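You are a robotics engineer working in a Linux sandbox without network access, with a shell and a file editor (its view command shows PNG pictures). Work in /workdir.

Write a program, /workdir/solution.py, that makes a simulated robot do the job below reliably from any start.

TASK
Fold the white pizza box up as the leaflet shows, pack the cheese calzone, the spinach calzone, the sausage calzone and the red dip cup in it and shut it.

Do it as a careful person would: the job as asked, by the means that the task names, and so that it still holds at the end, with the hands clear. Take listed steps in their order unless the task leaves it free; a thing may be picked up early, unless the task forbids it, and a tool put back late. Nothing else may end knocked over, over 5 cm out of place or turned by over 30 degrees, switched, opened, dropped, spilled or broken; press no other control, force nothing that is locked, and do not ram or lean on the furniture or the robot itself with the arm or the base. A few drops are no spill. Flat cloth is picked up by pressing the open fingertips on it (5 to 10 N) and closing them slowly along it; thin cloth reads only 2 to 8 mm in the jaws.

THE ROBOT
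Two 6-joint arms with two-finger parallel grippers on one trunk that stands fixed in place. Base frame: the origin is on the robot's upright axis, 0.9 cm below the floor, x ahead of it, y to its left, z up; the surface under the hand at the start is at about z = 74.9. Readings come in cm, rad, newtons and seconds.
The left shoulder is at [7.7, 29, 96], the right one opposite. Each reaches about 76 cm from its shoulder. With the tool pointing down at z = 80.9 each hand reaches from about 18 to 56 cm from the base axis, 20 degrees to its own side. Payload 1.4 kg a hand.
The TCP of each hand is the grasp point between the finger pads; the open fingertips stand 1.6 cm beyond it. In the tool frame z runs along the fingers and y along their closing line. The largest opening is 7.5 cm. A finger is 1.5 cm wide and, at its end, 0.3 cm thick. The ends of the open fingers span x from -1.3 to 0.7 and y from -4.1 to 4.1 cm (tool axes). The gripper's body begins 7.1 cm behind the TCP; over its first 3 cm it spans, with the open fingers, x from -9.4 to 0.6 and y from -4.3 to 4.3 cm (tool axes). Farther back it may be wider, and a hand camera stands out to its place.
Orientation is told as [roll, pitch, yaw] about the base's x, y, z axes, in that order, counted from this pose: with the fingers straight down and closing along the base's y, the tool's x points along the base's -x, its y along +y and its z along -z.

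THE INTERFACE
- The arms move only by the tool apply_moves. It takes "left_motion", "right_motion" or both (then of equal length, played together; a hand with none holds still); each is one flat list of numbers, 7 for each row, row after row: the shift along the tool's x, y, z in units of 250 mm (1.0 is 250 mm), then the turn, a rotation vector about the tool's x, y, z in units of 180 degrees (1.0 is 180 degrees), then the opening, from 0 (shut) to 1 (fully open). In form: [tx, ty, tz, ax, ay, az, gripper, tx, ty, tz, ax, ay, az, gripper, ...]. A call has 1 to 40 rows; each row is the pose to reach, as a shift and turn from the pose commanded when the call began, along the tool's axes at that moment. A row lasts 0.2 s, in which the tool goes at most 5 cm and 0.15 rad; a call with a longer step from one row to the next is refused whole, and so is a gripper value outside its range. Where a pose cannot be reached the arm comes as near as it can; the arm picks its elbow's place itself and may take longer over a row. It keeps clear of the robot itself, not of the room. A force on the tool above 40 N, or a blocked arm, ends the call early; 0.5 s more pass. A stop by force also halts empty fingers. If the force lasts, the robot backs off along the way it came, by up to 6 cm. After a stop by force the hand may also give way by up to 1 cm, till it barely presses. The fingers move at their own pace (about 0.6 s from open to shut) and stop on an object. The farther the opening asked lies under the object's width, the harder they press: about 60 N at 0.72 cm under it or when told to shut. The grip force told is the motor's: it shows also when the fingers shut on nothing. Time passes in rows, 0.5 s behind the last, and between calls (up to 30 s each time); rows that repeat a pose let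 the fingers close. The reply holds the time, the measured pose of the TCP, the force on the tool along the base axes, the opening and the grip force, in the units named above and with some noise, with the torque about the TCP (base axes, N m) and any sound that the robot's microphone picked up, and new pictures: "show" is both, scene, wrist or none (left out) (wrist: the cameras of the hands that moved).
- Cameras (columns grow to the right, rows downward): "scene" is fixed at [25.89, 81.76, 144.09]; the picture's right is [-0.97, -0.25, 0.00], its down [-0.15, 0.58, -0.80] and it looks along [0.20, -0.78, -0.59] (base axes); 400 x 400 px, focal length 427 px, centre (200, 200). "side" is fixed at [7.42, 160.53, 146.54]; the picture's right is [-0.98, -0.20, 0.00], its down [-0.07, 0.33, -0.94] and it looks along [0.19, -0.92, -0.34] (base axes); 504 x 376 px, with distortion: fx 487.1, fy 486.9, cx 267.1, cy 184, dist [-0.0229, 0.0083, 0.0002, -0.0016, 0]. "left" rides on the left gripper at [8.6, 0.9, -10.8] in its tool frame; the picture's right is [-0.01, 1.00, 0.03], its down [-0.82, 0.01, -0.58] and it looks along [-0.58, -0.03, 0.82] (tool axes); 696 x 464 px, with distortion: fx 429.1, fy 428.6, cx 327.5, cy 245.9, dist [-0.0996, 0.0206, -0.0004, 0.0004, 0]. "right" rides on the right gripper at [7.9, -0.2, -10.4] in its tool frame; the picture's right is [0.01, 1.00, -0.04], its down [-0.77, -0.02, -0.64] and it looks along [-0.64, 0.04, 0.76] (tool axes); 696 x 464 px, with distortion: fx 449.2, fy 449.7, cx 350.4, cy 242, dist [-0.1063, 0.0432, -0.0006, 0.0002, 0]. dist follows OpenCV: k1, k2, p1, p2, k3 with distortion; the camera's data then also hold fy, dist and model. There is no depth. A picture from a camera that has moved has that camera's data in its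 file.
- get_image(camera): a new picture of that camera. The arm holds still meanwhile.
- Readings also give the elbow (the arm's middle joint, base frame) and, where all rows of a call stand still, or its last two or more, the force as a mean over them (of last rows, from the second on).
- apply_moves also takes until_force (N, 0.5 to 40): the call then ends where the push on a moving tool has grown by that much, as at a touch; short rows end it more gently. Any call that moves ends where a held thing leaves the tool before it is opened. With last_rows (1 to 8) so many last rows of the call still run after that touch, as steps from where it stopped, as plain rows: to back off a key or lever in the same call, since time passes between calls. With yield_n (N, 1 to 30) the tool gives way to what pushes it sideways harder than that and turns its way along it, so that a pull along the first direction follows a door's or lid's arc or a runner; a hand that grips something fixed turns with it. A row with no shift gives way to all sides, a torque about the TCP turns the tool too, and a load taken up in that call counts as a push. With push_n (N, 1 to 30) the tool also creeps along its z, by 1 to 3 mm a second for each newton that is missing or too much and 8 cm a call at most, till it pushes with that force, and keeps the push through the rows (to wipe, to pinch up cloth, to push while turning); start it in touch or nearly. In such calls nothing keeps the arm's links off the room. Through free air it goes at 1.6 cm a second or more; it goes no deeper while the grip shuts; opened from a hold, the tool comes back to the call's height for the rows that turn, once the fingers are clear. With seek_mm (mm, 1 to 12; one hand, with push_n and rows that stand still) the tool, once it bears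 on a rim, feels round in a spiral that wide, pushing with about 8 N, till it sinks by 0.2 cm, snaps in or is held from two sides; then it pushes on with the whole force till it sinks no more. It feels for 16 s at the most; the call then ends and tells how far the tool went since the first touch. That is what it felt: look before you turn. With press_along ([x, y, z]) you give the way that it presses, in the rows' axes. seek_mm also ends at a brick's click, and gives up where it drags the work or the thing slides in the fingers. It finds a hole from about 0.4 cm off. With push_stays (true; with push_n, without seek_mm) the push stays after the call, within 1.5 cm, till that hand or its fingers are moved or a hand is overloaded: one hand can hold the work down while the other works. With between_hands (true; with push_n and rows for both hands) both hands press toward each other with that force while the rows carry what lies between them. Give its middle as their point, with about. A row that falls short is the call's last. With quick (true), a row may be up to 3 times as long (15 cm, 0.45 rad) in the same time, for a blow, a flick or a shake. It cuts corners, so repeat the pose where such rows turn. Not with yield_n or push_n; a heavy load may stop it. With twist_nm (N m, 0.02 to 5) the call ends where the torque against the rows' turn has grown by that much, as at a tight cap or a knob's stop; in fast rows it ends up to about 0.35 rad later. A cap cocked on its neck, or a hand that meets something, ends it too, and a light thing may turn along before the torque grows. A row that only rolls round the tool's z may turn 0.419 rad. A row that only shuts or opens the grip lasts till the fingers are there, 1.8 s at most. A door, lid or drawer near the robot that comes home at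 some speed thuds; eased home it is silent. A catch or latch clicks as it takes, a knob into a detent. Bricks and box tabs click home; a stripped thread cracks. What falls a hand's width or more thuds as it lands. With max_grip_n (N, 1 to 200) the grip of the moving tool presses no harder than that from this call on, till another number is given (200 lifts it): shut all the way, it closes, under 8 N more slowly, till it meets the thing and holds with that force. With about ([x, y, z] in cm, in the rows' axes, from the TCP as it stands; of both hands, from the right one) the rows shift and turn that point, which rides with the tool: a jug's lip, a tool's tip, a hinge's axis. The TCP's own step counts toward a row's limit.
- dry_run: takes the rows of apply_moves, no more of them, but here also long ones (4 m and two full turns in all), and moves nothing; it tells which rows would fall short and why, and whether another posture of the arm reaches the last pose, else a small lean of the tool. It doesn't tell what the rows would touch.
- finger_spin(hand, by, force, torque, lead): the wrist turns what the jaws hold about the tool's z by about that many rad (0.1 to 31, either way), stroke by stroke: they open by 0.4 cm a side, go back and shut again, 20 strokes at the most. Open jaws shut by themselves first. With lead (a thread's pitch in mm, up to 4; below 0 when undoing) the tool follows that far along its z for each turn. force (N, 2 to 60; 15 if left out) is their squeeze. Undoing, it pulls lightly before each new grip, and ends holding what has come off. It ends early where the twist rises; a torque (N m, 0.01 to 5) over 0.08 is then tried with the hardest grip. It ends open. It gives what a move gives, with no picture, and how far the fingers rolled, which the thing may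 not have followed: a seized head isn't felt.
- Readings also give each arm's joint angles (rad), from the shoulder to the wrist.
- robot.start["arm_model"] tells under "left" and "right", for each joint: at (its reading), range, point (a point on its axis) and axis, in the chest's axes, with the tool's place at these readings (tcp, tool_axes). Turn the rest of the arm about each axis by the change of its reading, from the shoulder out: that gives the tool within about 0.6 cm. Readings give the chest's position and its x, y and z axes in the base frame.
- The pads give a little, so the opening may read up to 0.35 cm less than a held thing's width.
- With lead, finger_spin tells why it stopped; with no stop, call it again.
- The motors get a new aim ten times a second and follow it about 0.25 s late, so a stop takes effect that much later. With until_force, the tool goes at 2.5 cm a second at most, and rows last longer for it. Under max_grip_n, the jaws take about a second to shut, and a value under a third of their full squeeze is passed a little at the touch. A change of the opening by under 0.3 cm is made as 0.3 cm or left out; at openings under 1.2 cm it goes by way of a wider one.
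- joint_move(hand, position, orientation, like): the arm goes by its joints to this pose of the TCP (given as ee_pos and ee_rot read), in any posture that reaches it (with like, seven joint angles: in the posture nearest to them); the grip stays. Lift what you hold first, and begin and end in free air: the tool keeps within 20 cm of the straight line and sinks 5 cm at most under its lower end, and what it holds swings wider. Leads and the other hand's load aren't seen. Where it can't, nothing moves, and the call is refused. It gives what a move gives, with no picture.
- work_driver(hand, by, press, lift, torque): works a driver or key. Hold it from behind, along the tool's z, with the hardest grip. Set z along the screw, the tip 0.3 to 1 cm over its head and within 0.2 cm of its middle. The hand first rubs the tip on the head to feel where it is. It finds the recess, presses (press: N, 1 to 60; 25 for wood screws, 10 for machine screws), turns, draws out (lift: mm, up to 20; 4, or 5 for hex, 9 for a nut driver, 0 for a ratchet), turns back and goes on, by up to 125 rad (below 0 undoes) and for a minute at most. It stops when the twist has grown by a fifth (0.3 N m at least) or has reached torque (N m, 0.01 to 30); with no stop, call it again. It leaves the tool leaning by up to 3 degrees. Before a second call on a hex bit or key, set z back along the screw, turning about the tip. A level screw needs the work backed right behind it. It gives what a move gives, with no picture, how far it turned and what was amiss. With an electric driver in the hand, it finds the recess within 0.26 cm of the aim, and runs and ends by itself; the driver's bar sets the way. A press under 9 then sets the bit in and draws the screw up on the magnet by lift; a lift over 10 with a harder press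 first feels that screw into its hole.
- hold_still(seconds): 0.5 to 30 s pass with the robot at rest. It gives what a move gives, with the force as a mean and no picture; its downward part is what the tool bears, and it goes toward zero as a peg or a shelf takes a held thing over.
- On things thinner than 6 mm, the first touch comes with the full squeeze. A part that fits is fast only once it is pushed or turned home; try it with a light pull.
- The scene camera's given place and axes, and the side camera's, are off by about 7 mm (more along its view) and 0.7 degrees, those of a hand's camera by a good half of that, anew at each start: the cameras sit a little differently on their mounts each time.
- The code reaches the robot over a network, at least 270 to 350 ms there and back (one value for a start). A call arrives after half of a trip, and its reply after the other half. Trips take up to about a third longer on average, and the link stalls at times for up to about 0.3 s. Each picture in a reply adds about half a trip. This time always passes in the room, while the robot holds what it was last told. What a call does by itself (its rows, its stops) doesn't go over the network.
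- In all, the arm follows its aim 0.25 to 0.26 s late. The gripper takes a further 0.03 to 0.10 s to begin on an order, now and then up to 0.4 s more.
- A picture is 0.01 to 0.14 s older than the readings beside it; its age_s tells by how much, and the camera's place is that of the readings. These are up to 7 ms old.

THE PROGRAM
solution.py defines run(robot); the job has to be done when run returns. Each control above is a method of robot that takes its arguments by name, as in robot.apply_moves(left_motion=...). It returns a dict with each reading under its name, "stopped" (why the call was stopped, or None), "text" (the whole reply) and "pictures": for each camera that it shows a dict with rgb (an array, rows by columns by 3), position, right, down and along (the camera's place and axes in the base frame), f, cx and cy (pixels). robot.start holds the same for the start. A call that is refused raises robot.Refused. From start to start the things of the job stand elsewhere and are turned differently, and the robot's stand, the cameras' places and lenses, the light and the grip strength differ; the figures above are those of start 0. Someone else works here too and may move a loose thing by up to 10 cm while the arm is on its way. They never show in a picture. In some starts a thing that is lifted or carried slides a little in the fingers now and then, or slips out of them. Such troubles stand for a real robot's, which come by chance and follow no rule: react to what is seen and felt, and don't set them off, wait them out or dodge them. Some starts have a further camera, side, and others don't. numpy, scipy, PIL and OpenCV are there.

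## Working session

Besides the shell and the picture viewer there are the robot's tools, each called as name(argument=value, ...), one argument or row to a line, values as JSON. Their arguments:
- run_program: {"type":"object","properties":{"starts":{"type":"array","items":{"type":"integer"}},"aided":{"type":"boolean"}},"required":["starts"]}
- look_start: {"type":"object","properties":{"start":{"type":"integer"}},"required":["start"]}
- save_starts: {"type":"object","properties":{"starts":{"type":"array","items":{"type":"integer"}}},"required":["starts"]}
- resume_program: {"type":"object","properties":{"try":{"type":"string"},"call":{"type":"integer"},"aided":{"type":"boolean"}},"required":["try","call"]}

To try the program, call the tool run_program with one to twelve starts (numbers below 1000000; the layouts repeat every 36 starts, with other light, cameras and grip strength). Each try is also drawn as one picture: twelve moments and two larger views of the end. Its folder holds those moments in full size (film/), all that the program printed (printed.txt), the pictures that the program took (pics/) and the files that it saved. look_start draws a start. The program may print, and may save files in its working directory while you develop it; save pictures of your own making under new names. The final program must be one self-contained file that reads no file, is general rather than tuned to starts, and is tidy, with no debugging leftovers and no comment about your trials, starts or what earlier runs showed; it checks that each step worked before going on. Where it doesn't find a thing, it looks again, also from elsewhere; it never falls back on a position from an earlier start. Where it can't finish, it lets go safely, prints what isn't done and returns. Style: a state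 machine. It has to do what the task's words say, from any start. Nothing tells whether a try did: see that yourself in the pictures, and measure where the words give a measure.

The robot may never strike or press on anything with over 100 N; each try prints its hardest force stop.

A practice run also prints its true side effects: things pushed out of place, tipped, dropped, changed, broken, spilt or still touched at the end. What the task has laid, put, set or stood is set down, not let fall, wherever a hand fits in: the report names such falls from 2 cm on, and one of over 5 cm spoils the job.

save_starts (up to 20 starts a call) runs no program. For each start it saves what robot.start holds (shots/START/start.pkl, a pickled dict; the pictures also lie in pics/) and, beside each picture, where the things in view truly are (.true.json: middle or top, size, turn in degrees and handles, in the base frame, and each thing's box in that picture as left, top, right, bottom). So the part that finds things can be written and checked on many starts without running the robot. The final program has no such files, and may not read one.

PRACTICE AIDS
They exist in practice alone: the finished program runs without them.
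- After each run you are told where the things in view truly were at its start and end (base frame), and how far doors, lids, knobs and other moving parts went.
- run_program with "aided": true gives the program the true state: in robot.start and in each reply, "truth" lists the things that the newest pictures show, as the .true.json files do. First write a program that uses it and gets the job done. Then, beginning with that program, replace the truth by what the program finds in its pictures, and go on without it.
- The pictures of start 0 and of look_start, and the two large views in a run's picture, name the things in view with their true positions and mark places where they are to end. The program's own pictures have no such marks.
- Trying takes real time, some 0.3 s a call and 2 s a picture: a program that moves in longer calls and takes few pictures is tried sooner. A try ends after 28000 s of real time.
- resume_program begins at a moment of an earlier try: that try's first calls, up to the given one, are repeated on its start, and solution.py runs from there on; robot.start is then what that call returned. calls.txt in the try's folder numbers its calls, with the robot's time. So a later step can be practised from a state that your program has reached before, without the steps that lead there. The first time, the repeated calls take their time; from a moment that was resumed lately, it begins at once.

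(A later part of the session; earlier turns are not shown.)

```bash
cd /workdir && ./ln 092_start394 '' 200 | sed -n '/^\[49/,$p' | grep -v hover; python3 tools/lg.py 092_start394 518 528 sausage cheese spinach| cut -c1-200;  python3 tools/lg.py 092_start394 583 622 cheese spinach| cut -c1-200
```

```text
[497] 480 Carry cup [ 33. -43.] r(260,0,-15,0,0,35) v0.65 to [5.2 6.2]-30 w5.42 d[-0.  -0.1 -0.1] seen [5.1 6.1] 0.2 true [5.2 6.1 1.5] 0
[501] 497 Carry calzone [ 53. -47.] r(180,0,-20,0,0,3) v0.62 to [ 0. 21.]90 seen [-12.4  60.8] 2.0 true [-18.4  59.9   0.9] 0
[517] 501 Carry calzone [ 60. -45.] r(180,-7,-45,0,0,1) v0.03 to [ 0. 21.]30 w4.84 d[ 0.1 -0.   0. ] seen [ 0.3 21. ] 0.3 true [ 0.  21.2  1.2] 0
[527] 517 Carry calzone [44. -6.] l(180,-7,-30,0,0,3) v0.69 to [ 5.1 -3.1]-90 seen [-1.  20.8] 1.0 true [-0.  20.2  1.2] 0
[527] FAULT PACK left arm: stopped in row 9 (left hand): the held thing left the tool; the commanded pose is now the measured o
[539] RECOVER [45.3 15.4 74.1] 176 ([44.4, 15.2, 74.2], 176.0) inland 20.3 ca[65. 33.] ca[50. 12.] ca[44. -5.] cu[40. 10.]
[548] 539 Carry calzone [44. -5.] l(180,-7,-30,0,0,3) v0.69 to [ 5.1 -3.1]-90 seen [-1.1 19.7] 0.9 true [ 0.1 19.8  1.2] 0
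[548] FAULT PACK left arm: stopped in row 8 (left hand): the held thing left the tool; the commanded pose is now the measured o
[560] RECOVER [45.3 15.3 74.2] 176 ([44.4, 15.2, 74.2], 176.0) inland 20.3 ca[65. 33.] ca[50. 12.] ca[44. -5.] cu[40.  9.]
[569] 560 Carry calzone [44. -5.] l(180,-7,-25,0,0,3) v0.69 to [ 5.1 -3.1]-90 seen [-0.6 19.5] 0.4 true [ 0.2 19.4  1.2] 0
[569] FAULT PACK left arm: stopped in row 8 (left hand): the held thing left the tool; the commanded pose is now the measured o
[581] RECOVER [45.3 15.3 74.2] 176 ([44.4, 15.2, 74.2], 176.0) inland 20.3 ca[65. 33.] ca[50. 12.] ca[44. -4.] cu[40.  9.]
[597] 581 Carry calzone [44. -4.] l(180,0,-25,0,0,3) v0.71 to [ 5.1 -3.1]-90 w4.59 d[-0.1 -0.   0.1] seen [ 5.3 -4.2] 0.4 true [ 5.  -4.2  1.2] 0
[605] 597 Rake spi [65. 33.] l(160,17,1.5,30,180,270) v1.46 true [64. 32.] 82.0 [47. 38.] 91.0
[616]   disagrees left -24
[622] 605 Carry calzone [48. 38.] l(0,0,-5,0,0,1) v0.77 to [-3.1 -5. ]180 w4.72 d[0. 0. 0.] seen [ -0.6 -23.2] 0.4 true [-11.  -21.2   0.9] 0
[622] FAULT PACK the box has moved
[633] RECOVER [40.7 15.3 74.2] 190 ([40.0, 15.2, 74.2], -170.0) inland 15.7 ca[47. 38.] ca[47. 13.] ca[35. 18.] cu[37.  8.]
[653] 633 Carry calzone [47. 38.] l(0,0,-5,0,0,1) v0.77 to [-3.1 -5. ]180 w4.74 d[0.1 0.  0.1] seen [-3.4 -4.9] 0.4 true [-2.9 -5.   1.2] 0
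[656] READY [40.7 15.2 74.2] 190 ([40.0, 15.2, 74.2], -170.0) inland 15.8 ca[43. 21.] ca[46. 13.] ca[35. 18.] cu[37.  8.]
[672] 656 LiftLid lid r(1,29,1,-20,0) l(-20,1) v0.65 ^7 back=6(3) lid=-4(0) flap=74(71) w+=91(92) w-=99(100) be+=89(91) be-=88(89) | 40.6 15.5 190 e-0.6,-0.3,0
[702] 672 ShutLid lid r(30,-1,0,11.5) l(-10,1) v0.83 ^91 back=90(90) lid=91(74) flap=89(71) w+=91(92) w-=99(100) be+=89(91) be-=88(88) | 40.6 15.5 190 e-0.0,-0.7,2
[702] FAULT SHUT right arm: stopped in row 5 (right hand): the force on the tool passed its limit at 55 N (the readings are fro
[716]   MISREAD flap=88(71) be+=90(102) be-=88(101)
[716] RECOVER [41.5 14.8 74.2] 192 ([40.6, 14.8, 74.2], -168.0) inland 16.6 ca[42. 20.] ca[47. 13.] ca[35. 16.] cu[38.  7.] flap=88(71) be+=90(102) be-=88(101)
[719]   MISREAD flap=88(71) be+=90(104) be-=90(101)
[720] CHECK [41.4 14.7 74.2] 191 ([40.6, 14.8, 74.2], -168.0) inland 16.5 ca[42. 20.] ca[47. 13.] ca[35. 16.] cu[38.  7.] back=89(88) lid=92(93) flap=88(71) be+=90(104) be-=90(101)
[720] END CHECK faults 5 cpu 273
518 r go<park 14.2,60.6,21.6 F -4,2,1 w7.48 g0 box 0.0,0.0 -0  -4.9,3.1,1.2/87/0 0.0,21.2,1.2/-154/0 -18.1,-18.6,0.9/82/0 
519 l go<carry 7.2,24.2,6.6 F 4,-8,-1 w7.5 g0 box 0.0,0.0 -0  -4.9,3.1,1.2/87/0 0.0,21.2,1.2/-154/0 -18.1,-18.6,0.9/82/0 
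520 l line<carry -1.2,20.6,3.5 F 7,-6,1 w7.5 g0 box 0.0,0.0 -0  -4.9,3.1,1.2/87/0 0.0,21.2,1.2/-154/0 -18.1,-18.6,0.9/82/0 
522 l line<pick -1.3,20.6,0.7 F 0,2,2 w7.5 g0 box 0.0,0.0 -0  -4.9,3.1,1.2/87/0 0.0,21.2,1.2/-154/0 -18.1,-18.6,0.9/82/0 
523 l line<touch_down -1.3,20.7,0.3 F 1,1,3 w7.48 g0 box 0.0,0.0 -0  -4.9,3.1,1.2/87/0 0.0,21.2,1.2/-154/0 -18.1,-18.6,0.9/82/0 
524 l bear<touch_down -1.2,20.7,0.2 F -0,1,7 w7.48 g0 box 0.0,0.0 -0  -4.9,3.1,1.2/87/0 0.0,21.2,1.2/-154/0 -18.1,-18.6,0.9/82/0 
525 l line<pick -1.1,20.6,0.6 F 1,0,3 w7.5 g0 box 0.0,0.0 -0  -4.9,3.0,1.2/87/0 0.0,21.2,1.2/-154/0 -18.1,-18.6,0.9/82/0 
526 l pick<carry -1.2,20.6,0.7 F 0,-0,-0 w4.9 g2 box 0.0,0.0 -0  -4.9,3.0,1.2/87/0 0.0,21.5,1.2/-155/0 -18.1,-18.6,0.9/82/0 
527 l line<pick -1.1,20.6,6.2 F 1,-3,-1 w3.33 g0 box 0.0,0.0 -0  -4.9,3.0,1.2/87/0 -0.0,20.2,1.2/-153/0 -18.1,-18.6,0.9/82/0 stopped in row 9 (left hand): the held thing left the tool; the comman
528 r bear<release 14.3,60.5,21.6 F -4,1,0 w7.48 g0 box 0.0,0.0 -0  -4.9,3.0,1.2/87/0 -0.0,20.2,1.2/-153/0 -18.1,-18.6,0.9/82/0 
583 l line<carry -0.7,18.9,3.4 F 7,-5,0 w7.5 g0 box 0.0,0.0 -0  0.2,19.4,1.2/-157/0 -18.1,-18.6,0.9/82/0 
585 l line<pick -0.7,19.0,0.7 F 1,1,2 w7.5 g0 box 0.0,0.0 -0  0.2,19.4,1.2/-157/0 -18.1,-18.6,0.9/82/0 
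586 l line<touch_down -0.8,19.1,0.2 F 0,-1,5 w7.5 g0 box 0.0,0.0 -0  0.2,19.4,1.2/-157/0 -18.1,-18.6,0.9/82/0 
587 l bear<touch_down -0.8,19.1,0.2 F 1,0,7 w7.5 g0 box 0.0,0.0 -0  0.2,19.4,1.2/-157/0 -18.1,-18.6,0.9/82/0 
588 l line<pick -0.9,18.9,0.8 F -1,1,2 w7.5 g0 box 0.0,0.0 -0  0.2,19.4,1.2/-157/0 -18.1,-18.6,0.9/82/0 
589 l line<pick -1.0,19.0,0.6 F -1,-0,2 w7.5 g0 box 0.0,0.0 -0  0.2,19.4,1.2/-157/0 -18.1,-18.6,0.9/82/0 
590 l pick<carry -0.9,19.1,0.7 F -3,3,-0 w4.59 g6 box 0.0,0.0 -0  0.0,19.6,1.2/-157/0 -18.1,-18.6,0.9/82/0 
591 l line<pick -0.5,18.9,7.6 F 1,-1,-3 w4.59 g6 box 0.0,0.0 -0  0.4,19.5,8.0/-157/1 -18.1,-18.6,0.9/82/0 
592 l go<bring 5.1,-2.9,8.0 F -4,-0,-1 w4.59 g7 box 0.0,0.0 -0  5.2,-4.2,8.5/83/1 -18.1,-18.6,0.9/82/0 
593 l line<put 5.2,-2.8,7.3 F 1,-0,0 w4.59 g7 box 0.0,0.0 -0  5.2,-4.2,7.9/83/1 -18.1,-18.6,0.9/82/0 
594 l line<put 5.0,-2.8,0.8 F -1,-0,1 w4.59 g7 box 0.0,0.0 -0  5.0,-4.2,1.4/83/1 -18.1,-18.6,0.9/82/0 
595 l jaws<put 4.8,-2.8,0.8 F -1,0,2 w5.79 g0 box 0.0,0.0 -0  5.0,-4.2,1.2/83/0 -18.1,-18.6,0.9/82/0 
596 l line<rise 4.7,-2.7,9.9 F -0,1,-2 w5.79 g0 box 0.0,0.0 -0  5.0,-4.2,1.2/83/0 -18.1,-18.6,0.9/82/0 
597 l go<view 3.9,-5.4,15.9 F 1,1,-2 w0.0 g39 box 0.0,0.0 -0  5.0,-4.2,1.2/83/0 -18.1,-18.6,0.9/82/0 
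598 l go<view -10.4,-14.8,15.6 F 6,-1,-0 w0.0 g39 box 0.0,0.0 -0  5.0,-4.2,1.2/83/0 -18.1,-18.6,0.9/82/0 
599 l go<carry -22.0,-18.6,3.7 F 10,1,1 w0.0 g40 box 0.0,0.0 -0  5.0,-4.2,1.2/83/0 -18.1,-18.6,0.9/82/0 
601 l line<carry -21.7,-18.5,-0.3 F -1,-0,2 w0.0 g40 box 0.0,0.0 -0  5.0,-4.2,1.2/83/0 -18.1,-18.6,0.9/82/0 
602 l bear<carry -21.6,-18.4,-0.5 F 3,2,8 w0.0 g40 box 0.0,0.0 -0  5.0,-4.2,1.2/83/0 -18.1,-18.6,0.9/82/0 
603 l line<nudge -4.7,-23.3,-0.3 F -5,1,-0 w0.0 g40 box 4.4,0.3 14  5.1,-4.1,1.2/97/0 -11.0,-21.1,0.9/91/0 
604 l line<rise -5.8,-23.1,5.8 F 1,0,-3 w0.0 g39 box 4.4,0.3 14  5.1,-4.1,1.2/97/0 -11.0,-21.1,0.9/91/0 
605 l go<view -0.7,-24.9,22.3 F 4,5,-2 w0.0 g40 box 4.4,0.3 14  5.1,-4.1,1.2/97/0 -11.0,-21.1,0.9/91/0 
606 l go<carry -1.5,-18.8,9.0 F 0,1,3 w7.47 g0 box 0.0,0.0 0  5.1,-4.1,1.2/97/0 -11.0,-21.1,0.9/91/0 
607 l line<carry -0.8,-23.3,3.4 F -0,0,1 w7.47 g0 box 0.0,0.0 0  5.1,-4.1,1.2/97/0 -11.0,-21.1,0.9/91/0 
608 l settle<carry -0.7,-23.0,3.2 F -6,-2,-1 w7.47 g0 box 0.0,0.0 0  5.1,-4.1,1.2/97/0 -11.0,-21.1,0.9/91/0 
610 l line<pick -0.8,-22.9,0.6 F -1,-0,2 w7.47 g0 box 0.0,0.0 0  5.1,-4.1,1.2/97/0 -11.0,-21.1,0.9/91/0 
611 l line<touch_down -0.8,-22.9,-0.2 F -0,-1,3 w7.47 g0 box 0.0,0.0 0  5.1,-4.1,1.2/97/0 -11.0,-21.1,0.9/91/0 
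612 l bear<touch_down -0.7,-22.9,-0.2 F 0,-1,8 w7.46 g0 box 0.0,0.0 0  5.1,-4.1,1.2/97/0 -11.0,-21.1,0.9/91/0 
613 l line<pick -0.6,-23.1,0.2 F 0,0,3 w7.47 g0 box 0.0,0.0 0  5.1,-4.1,1.2/97/0 -11.0,-21.1,0.9/91/0 
614 l pick<carry -0.6,-23.0,0.1 F -0,-1,-0 w4.74 g6 box 0.0,0.0 0  5.1,-4.1,1.2/97/0 -10.9,-21.2,0.9/91/0 
615 l line<pick -0.5,-22.8,2.7 F -0,-0,-3 w4.72 g6 box 0.0,0.0 0  5.1,-4.1,1.2/97/0 -10.7,-21.1,3.4/91/1 
616 l go<bring -3.1,-4.8,7.3 F -3,1,-1 w4.72 g6 box 0.0,0.0 0  5.1,-4.1,1.2/97/0 -8.5,-3.3,7.9/-3/1 
618 l go<bring -0.7,-23.2,4.0 F -1,0,1 w4.72 g6 box 0.0,0.0 0  5.1,-4.1,1.2/97/0 -11.0,-21.2,4.8/91/0 
619 l line<put -0.6,-23.2,3.2 F 0,-0,1 w4.72 g6 box 0.0,0.0 0  5.1,-4.1,1.2/97/0 -11.0,-21.2,4.0/91/0 
620 l line<put -0.7,-23.1,0.5 F -0,0,2 w4.72 g6 box 0.0,0.0 0  5.1,-4.1,1.2/97/0 -11.0,-21.2,1.3/91/0 
621 l jaws<put -0.7,-23.1,0.4 F -2,-1,2 w5.92 g0 box 0.0,0.0 0  5.1,-4.1,1.2/97/0 -11.0,-21.2,0.9/91/0 
622 l line<rise -0.6,-23.2,9.2 F -0,0,-3 w5.92 g0 box 0.0,0.0 0  5.1,-4.1,1.2/97/0 -11.0,-21.2,0.9/91/0 
```

```bash
cd /workdir && ls && wc -l dev/*.py && cat mk && cat mockall
```

```text
__pycache__
blob
cases
dev
ln
lp
mk
mockall
old
pics
runs
shots
solution.py
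start0
tmp
tools
   276 dev/arm.py
     1 dev/blob.py
   111 dev/box.py
    62 dev/cam.py
   182 dev/cell.py
   164 dev/dev.py
   384 dev/folds.py
    18 dev/head.py
   285 dev/job.py
   176 dev/kin.py
   198 dev/lid.py
   251 dev/pack.py
   332 dev/plan.py
   332 dev/see.py
    89 dev/solid.py
   156 dev/things.py
    51 dev/x1.py
    22 dev/x2.py
     3 dev/x3.py
     9 dev/x4.py
    33 dev/x5.py
    11 dev/x6.py
     9 dev/x7.py
     2 dev/x8.py
     5 dev/x9.py
  3162 total
#!/bin/bash
# ./mk [extra dev modules]   or   ./mk final
cd /workdir; M="head kin cam box solid see things arm cell plan folds lid pack job"
if [ "$1" != final ]; then M="$M $@ dev"; fi
python3 - $M <<'P'
import sys
open('solution.py','w').write('\n\n\n'.join(open(f'dev/{m}.py').read().strip('\n') for m in sys.argv[1:])+'\n')
P
python3 -m py_compile solution.py
#!/bin/bash
export OMP_NUM_THREADS=1 OPENBLAS_NUM_THREADS=1
cd /workdir; python3 tools/mock.py $(seq 0 2 35) > tmp/m0.txt 2>&1 & python3 tools/mock.py $(seq 1 2 35) > tmp/m1.txt 2>&1; wait
```

```bash
cd /workdir && cat dev/things.py
```

```text
def _arc(a, b, y, z, end):
    t = np.linspace(0, end, 17)
    return np.c_[a * np.cos(t), y + b * np.sin(t), z + 0 * t]


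# For each kind: points that span its coloured part, and the mix of log colours that is 1 on it and 0 on the table.
LOOKS = {"calzone": (np.r_[_arc(5.4, 5.3, -2.6, 0.3, np.pi), _arc(3.6, 2.6, -1.8, 1.8, np.pi)], (1.5, 3.5, -5.0)),
         "cup": (_arc(2.35, 2.35, 0, 2.6, 2 * np.pi), (2.2, -2.2, 0.0))}
BODY = {"calzone": np.array([(x, y, 1.05, 1.05) for y, end, n in ((-1.6, 4.2, 5), (0.1, 3.2, 4), (1.5, 1.0, 2))
                             for x in np.linspace(-end, end, n)]),
        "cup": np.r_[np.c_[_arc(1.45, 1.45, 0, 1.3, 2 * np.pi)[1::2], [1.35] * 8],
                     np.c_[_arc(2.3, 2.3, 0, 2.2, 2 * np.pi)[1:], [0.55] * 16]]}
WANTED = {"calzone": 3, "cup": 1}


class Map:
    """A picture laid out on a level, in squares of 0.3 cm, as far as it shows that level."""

    STEP, LOW = 0.3, np.array([6.0, -66.0])
    GRID = np.stack(np.meshgrid(np.arange(6, 96, STEP), np.arange(-66, 78, STEP)), -1)

    def __init__(self, shot, z, blocks):
        shot = copy.copy(shot)
        shot.hidden = shot.hidden.copy()
        for block in blocks:
            shot.hide_block(*block)
        self.eye = shot.T[:3, 3] - (0, 0, z)
        uv = shot.project(np.dstack([self.GRID, np.full(self.GRID.shape[:2], z)]))
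        steep = np.linalg.norm(self.GRID - self.eye[:2], axis=-1) < 2.0 * self.eye[2]
        self.shown = (shot.inside(uv) & (sample(shot.hidden, uv) < 0.01) & steep).astype(np.float32)
        self.colour = np.log(sample(cv2.GaussianBlur(shot.rgb, (0, 0), 0.8), uv) + np.float32(15))

    def at(self, image, P):
        return sample(image, ((P - self.LOW) / self.STEP).reshape(-1, *P.shape[-2:])).reshape(P.shape[:-1])

    def silhouette(self, points):
        """Points round the outline that a solid shows on the level, and their outward normals."""
        flat = self.eye[:2] + (points - self.eye)[:, :2] * (self.eye[2] / (self.eye[2] - points[:, 2:]))
        hull = cv2.convexHull(flat.astype(np.float32))[:, 0] @ (1, 1j)
        hull = np.r_[hull, hull[0]]
        run = np.r_[0, np.cumsum(np.abs(np.diff(hull)))]
        rim = np.interp(np.linspace(0, run[-1], 40, endpoint=False), run, hull)
        normal = np.exp(1j * np.angle((np.roll(rim, 1) - np.roll(rim, -1)) * 1j))
        return np.c_[rim.real, rim.imag], np.c_[normal.real, normal.imag]

    def tint(self, kind):
        v = self.colour @ np.float32(LOOKS[kind][1])
        plain = np.median(v[self.shown > 0]) if self.shown.any() else 0
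        v = np.where(self.shown > 0, v - plain, 0)
        around = cv2.medianBlur(np.clip(v[::3, ::3] * 60 + 128, 0, 255).astype(np.uint8), 29) / np.float32(60) - 128 / 60
        v = v - cv2.resize(around, v.shape[::-1])
        full = np.maximum(0.7 * cv2.dilate(cv2.blur(v, (3, 3)), np.ones((7, 7))), 0.8)
        return np.clip(1.3 * v / full - 0.3, 0, 1) * self.shown

    def fit(self, kind, tint, place):
        """The piece of food of this kind that best explains the tinted patch near a place."""
        yaw = 0.0
        for reach, step, turn in ((3.6, 0.6, 15), (0.75, 0.25, 4), (0.3, 0.1, 1.5)):
            moves = np.array(list(itertools.product(np.arange(-reach, reach + 0.01, step), repeat=2)))[:, None]
            trials = []
            for a in yaw + turn * DEG * np.array([0] if kind == "cup" else range(24) if reach > 1 else range(-3, 4)):
                rim, normal = self.silhouette(apply(frame(rz(a), (*place, 0)), LOOKS[kind][0]))
                shown = self.at(self.shown, rim + moves + 0.4 * normal) * self.at(self.shown, rim + moves - 0.4 * normal)
                step_up = sum(w * self.at(tint, rim + moves + d * normal)
                              for d, w in ((-0.7, 0.4), (-0.15, 0.6), (0.45, -0.5), (0.8, -0.5)))
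                score = (step_up * shown).sum(1) / (0.8 * shown.sum(1) + 8)
                k = score.argmax()
                trials.append((score[k], shown[k].mean(), a, place + moves[k, 0]))
            score, shown, yaw, place = max(trials, key=lambda t: t[0])
        far = np.linalg.norm(np.r_[place, 0] - self.eye)
        return Food(kind, place, yaw, 0.008 * far ** 2 / self.eye[2] + 1.5 * (1 - shown), score * (shown > 0.55))

    def food(self):
        found = []
        for kind in LOOKS:
            tint = self.tint(kind)
            full = cv2.GaussianBlur(tint, (0, 0), 1.4 / self.STEP)
            for _ in range(8):
                k = np.unravel_index(full.argmax(), full.shape)
                if full[k] < 0.45:
                    break
                found.append(self.fit(kind, tint, self.GRID[k]))
                cv2.circle(full, (int(k[1]), int(k[0])), int(4.5 / self.STEP), 0, -1)
        found = sorted((f for f in found if f.score > 0.6), key=lambda f: -f.score)
        return [f for k, f in enumerate(found) if all(f.off(g) > 3.5 for g in found[:k])]

    def lacks(self, food):
        """Whether the picture shows that this piece of food is no longer there."""
        rim, normal = self.silhouette(apply(food.pose(0), LOOKS[food.kind][0]))
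        return self.at(self.shown, rim).mean() > 0.9 and self.at(self.tint(food.kind), rim - 1.2 * normal).mean() < 0.35

    def misses(self, food):
        """Whether most of the place of this piece of food is in view, and it does not lie just there."""
        rim = self.silhouette(apply(food.pose(0), LOOKS[food.kind][0]))[0]
        return self.at(self.shown, rim).mean() > 0.65 and not any(f.kind == food.kind and f.off(food) < 1.2 for f in self.food())


class Food:
    def __init__(self, kind, place, yaw, doubt, score):
        self.kind, self.place, self.yaw, self.doubt, self.score = kind, place, yaw, doubt, score
        # What it costs a plan that this piece has to be taken out of the way.
        self.toll = 0.12
        # How often a close look missed it though it had not moved.
        self.alarms = 0

    def off(self, other):
        return np.linalg.norm(self.place - other.place)

    def pose(self, z):
        return frame(rz(self.yaw), (*self.place, z))

    def within(self, T):
        return apply(inv(T), np.r_[self.place, 0])[:2]

    def spheres(self, z):
        return moved(self.pose(z), BODY[self.kind])

    def put(self, T):
        self.place, self.yaw, self.doubt = T[:2, 3], yaw_of(T), 1.0


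def find_edges(maps, middle):
    """Frames (x inward) on the table's near edge, on its left edge and on the middle of the leaflet's foot."""
    rise, edge, count = 0, 0, 1
    for m in maps:
        shown = cv2.erode(m.shown, np.ones((7, 7)))
        smooth = cv2.GaussianBlur(m.colour, (0, 0), 1.2)
        g = cv2.Sobel(smooth, cv2.CV_32F, 1, 0) + 1j * cv2.Sobel(smooth, cv2.CV_32F, 0, 1)
        light = g.mean(-1)
        doubled = light ** 2 + 8 * ((g - light[..., None]) ** 2).sum(-1)
        rise = rise + shown * light / (np.abs(light) + 0.5)
        edge = edge + shown * doubled / (np.abs(doubled) + 0.06)
        count = count + shown
    turns, depth, along = np.arange(-36, 36.1, 0.75) * DEG, np.arange(-42, 62, 0.3), np.arange(-66, 66, 0.6)

    def scan(field, order, a):
        """The field's part across lines of this direction, by depth beyond the middle and place along them."""
        P = (middle @ (1, 1j) + np.exp(1j * a) * (depth[:, None] + 1j * along))
        image = np.pad((field / count * np.exp(-1j * order * a)).real[1:-1, 1:-1], 1).astype(np.float32)
        return maps[0].at(image, np.stack([P.real, P.imag], -1))

    def best(scores, angles):
        a, d, s = np.unravel_index(np.argmax(scores), np.shape(scores))
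        return frame(rz(angles[a]), (*middle, 0)) @ shift(depth[d], along[s] * (np.shape(scores)[2] > 1), 0)

    nears = np.array([scan(edge, 2, a).sum(1) * (depth < -11) for a in turns])
    lefts = np.array([scan(edge, 2, a + np.pi / 2).sum(1) * (depth > 18) for a in turns])
    k = (nears.max(1) + lefts.max(1)).argmax()
    # A near edge that does not show clearly lies under the robot's trunk.
    square, hidden = turns[k], 22 * (np.abs(depth + middle[0] - 14) < 0.3)
    near = best(np.maximum(nears[k], hidden)[None, :, None], [square])
    # The first clear line is the table's; those beyond it belong to the floor and the furniture next to it.
    left = best(np.minimum(lefts[k], 0.65 * lefts[k].max())[None, :, None], [square + np.pi / 2])
    turns, behind = square + turns[np.abs(turns) < 0.28], np.outer((depth > 12) & (depth < 42), np.abs(along) < 27)
    foot = best([cv2.blur(scan(rise, 1, a), (70, 1)) * behind for a in turns], turns)
    return near, left @ frame(rz(np.pi)), foot
```

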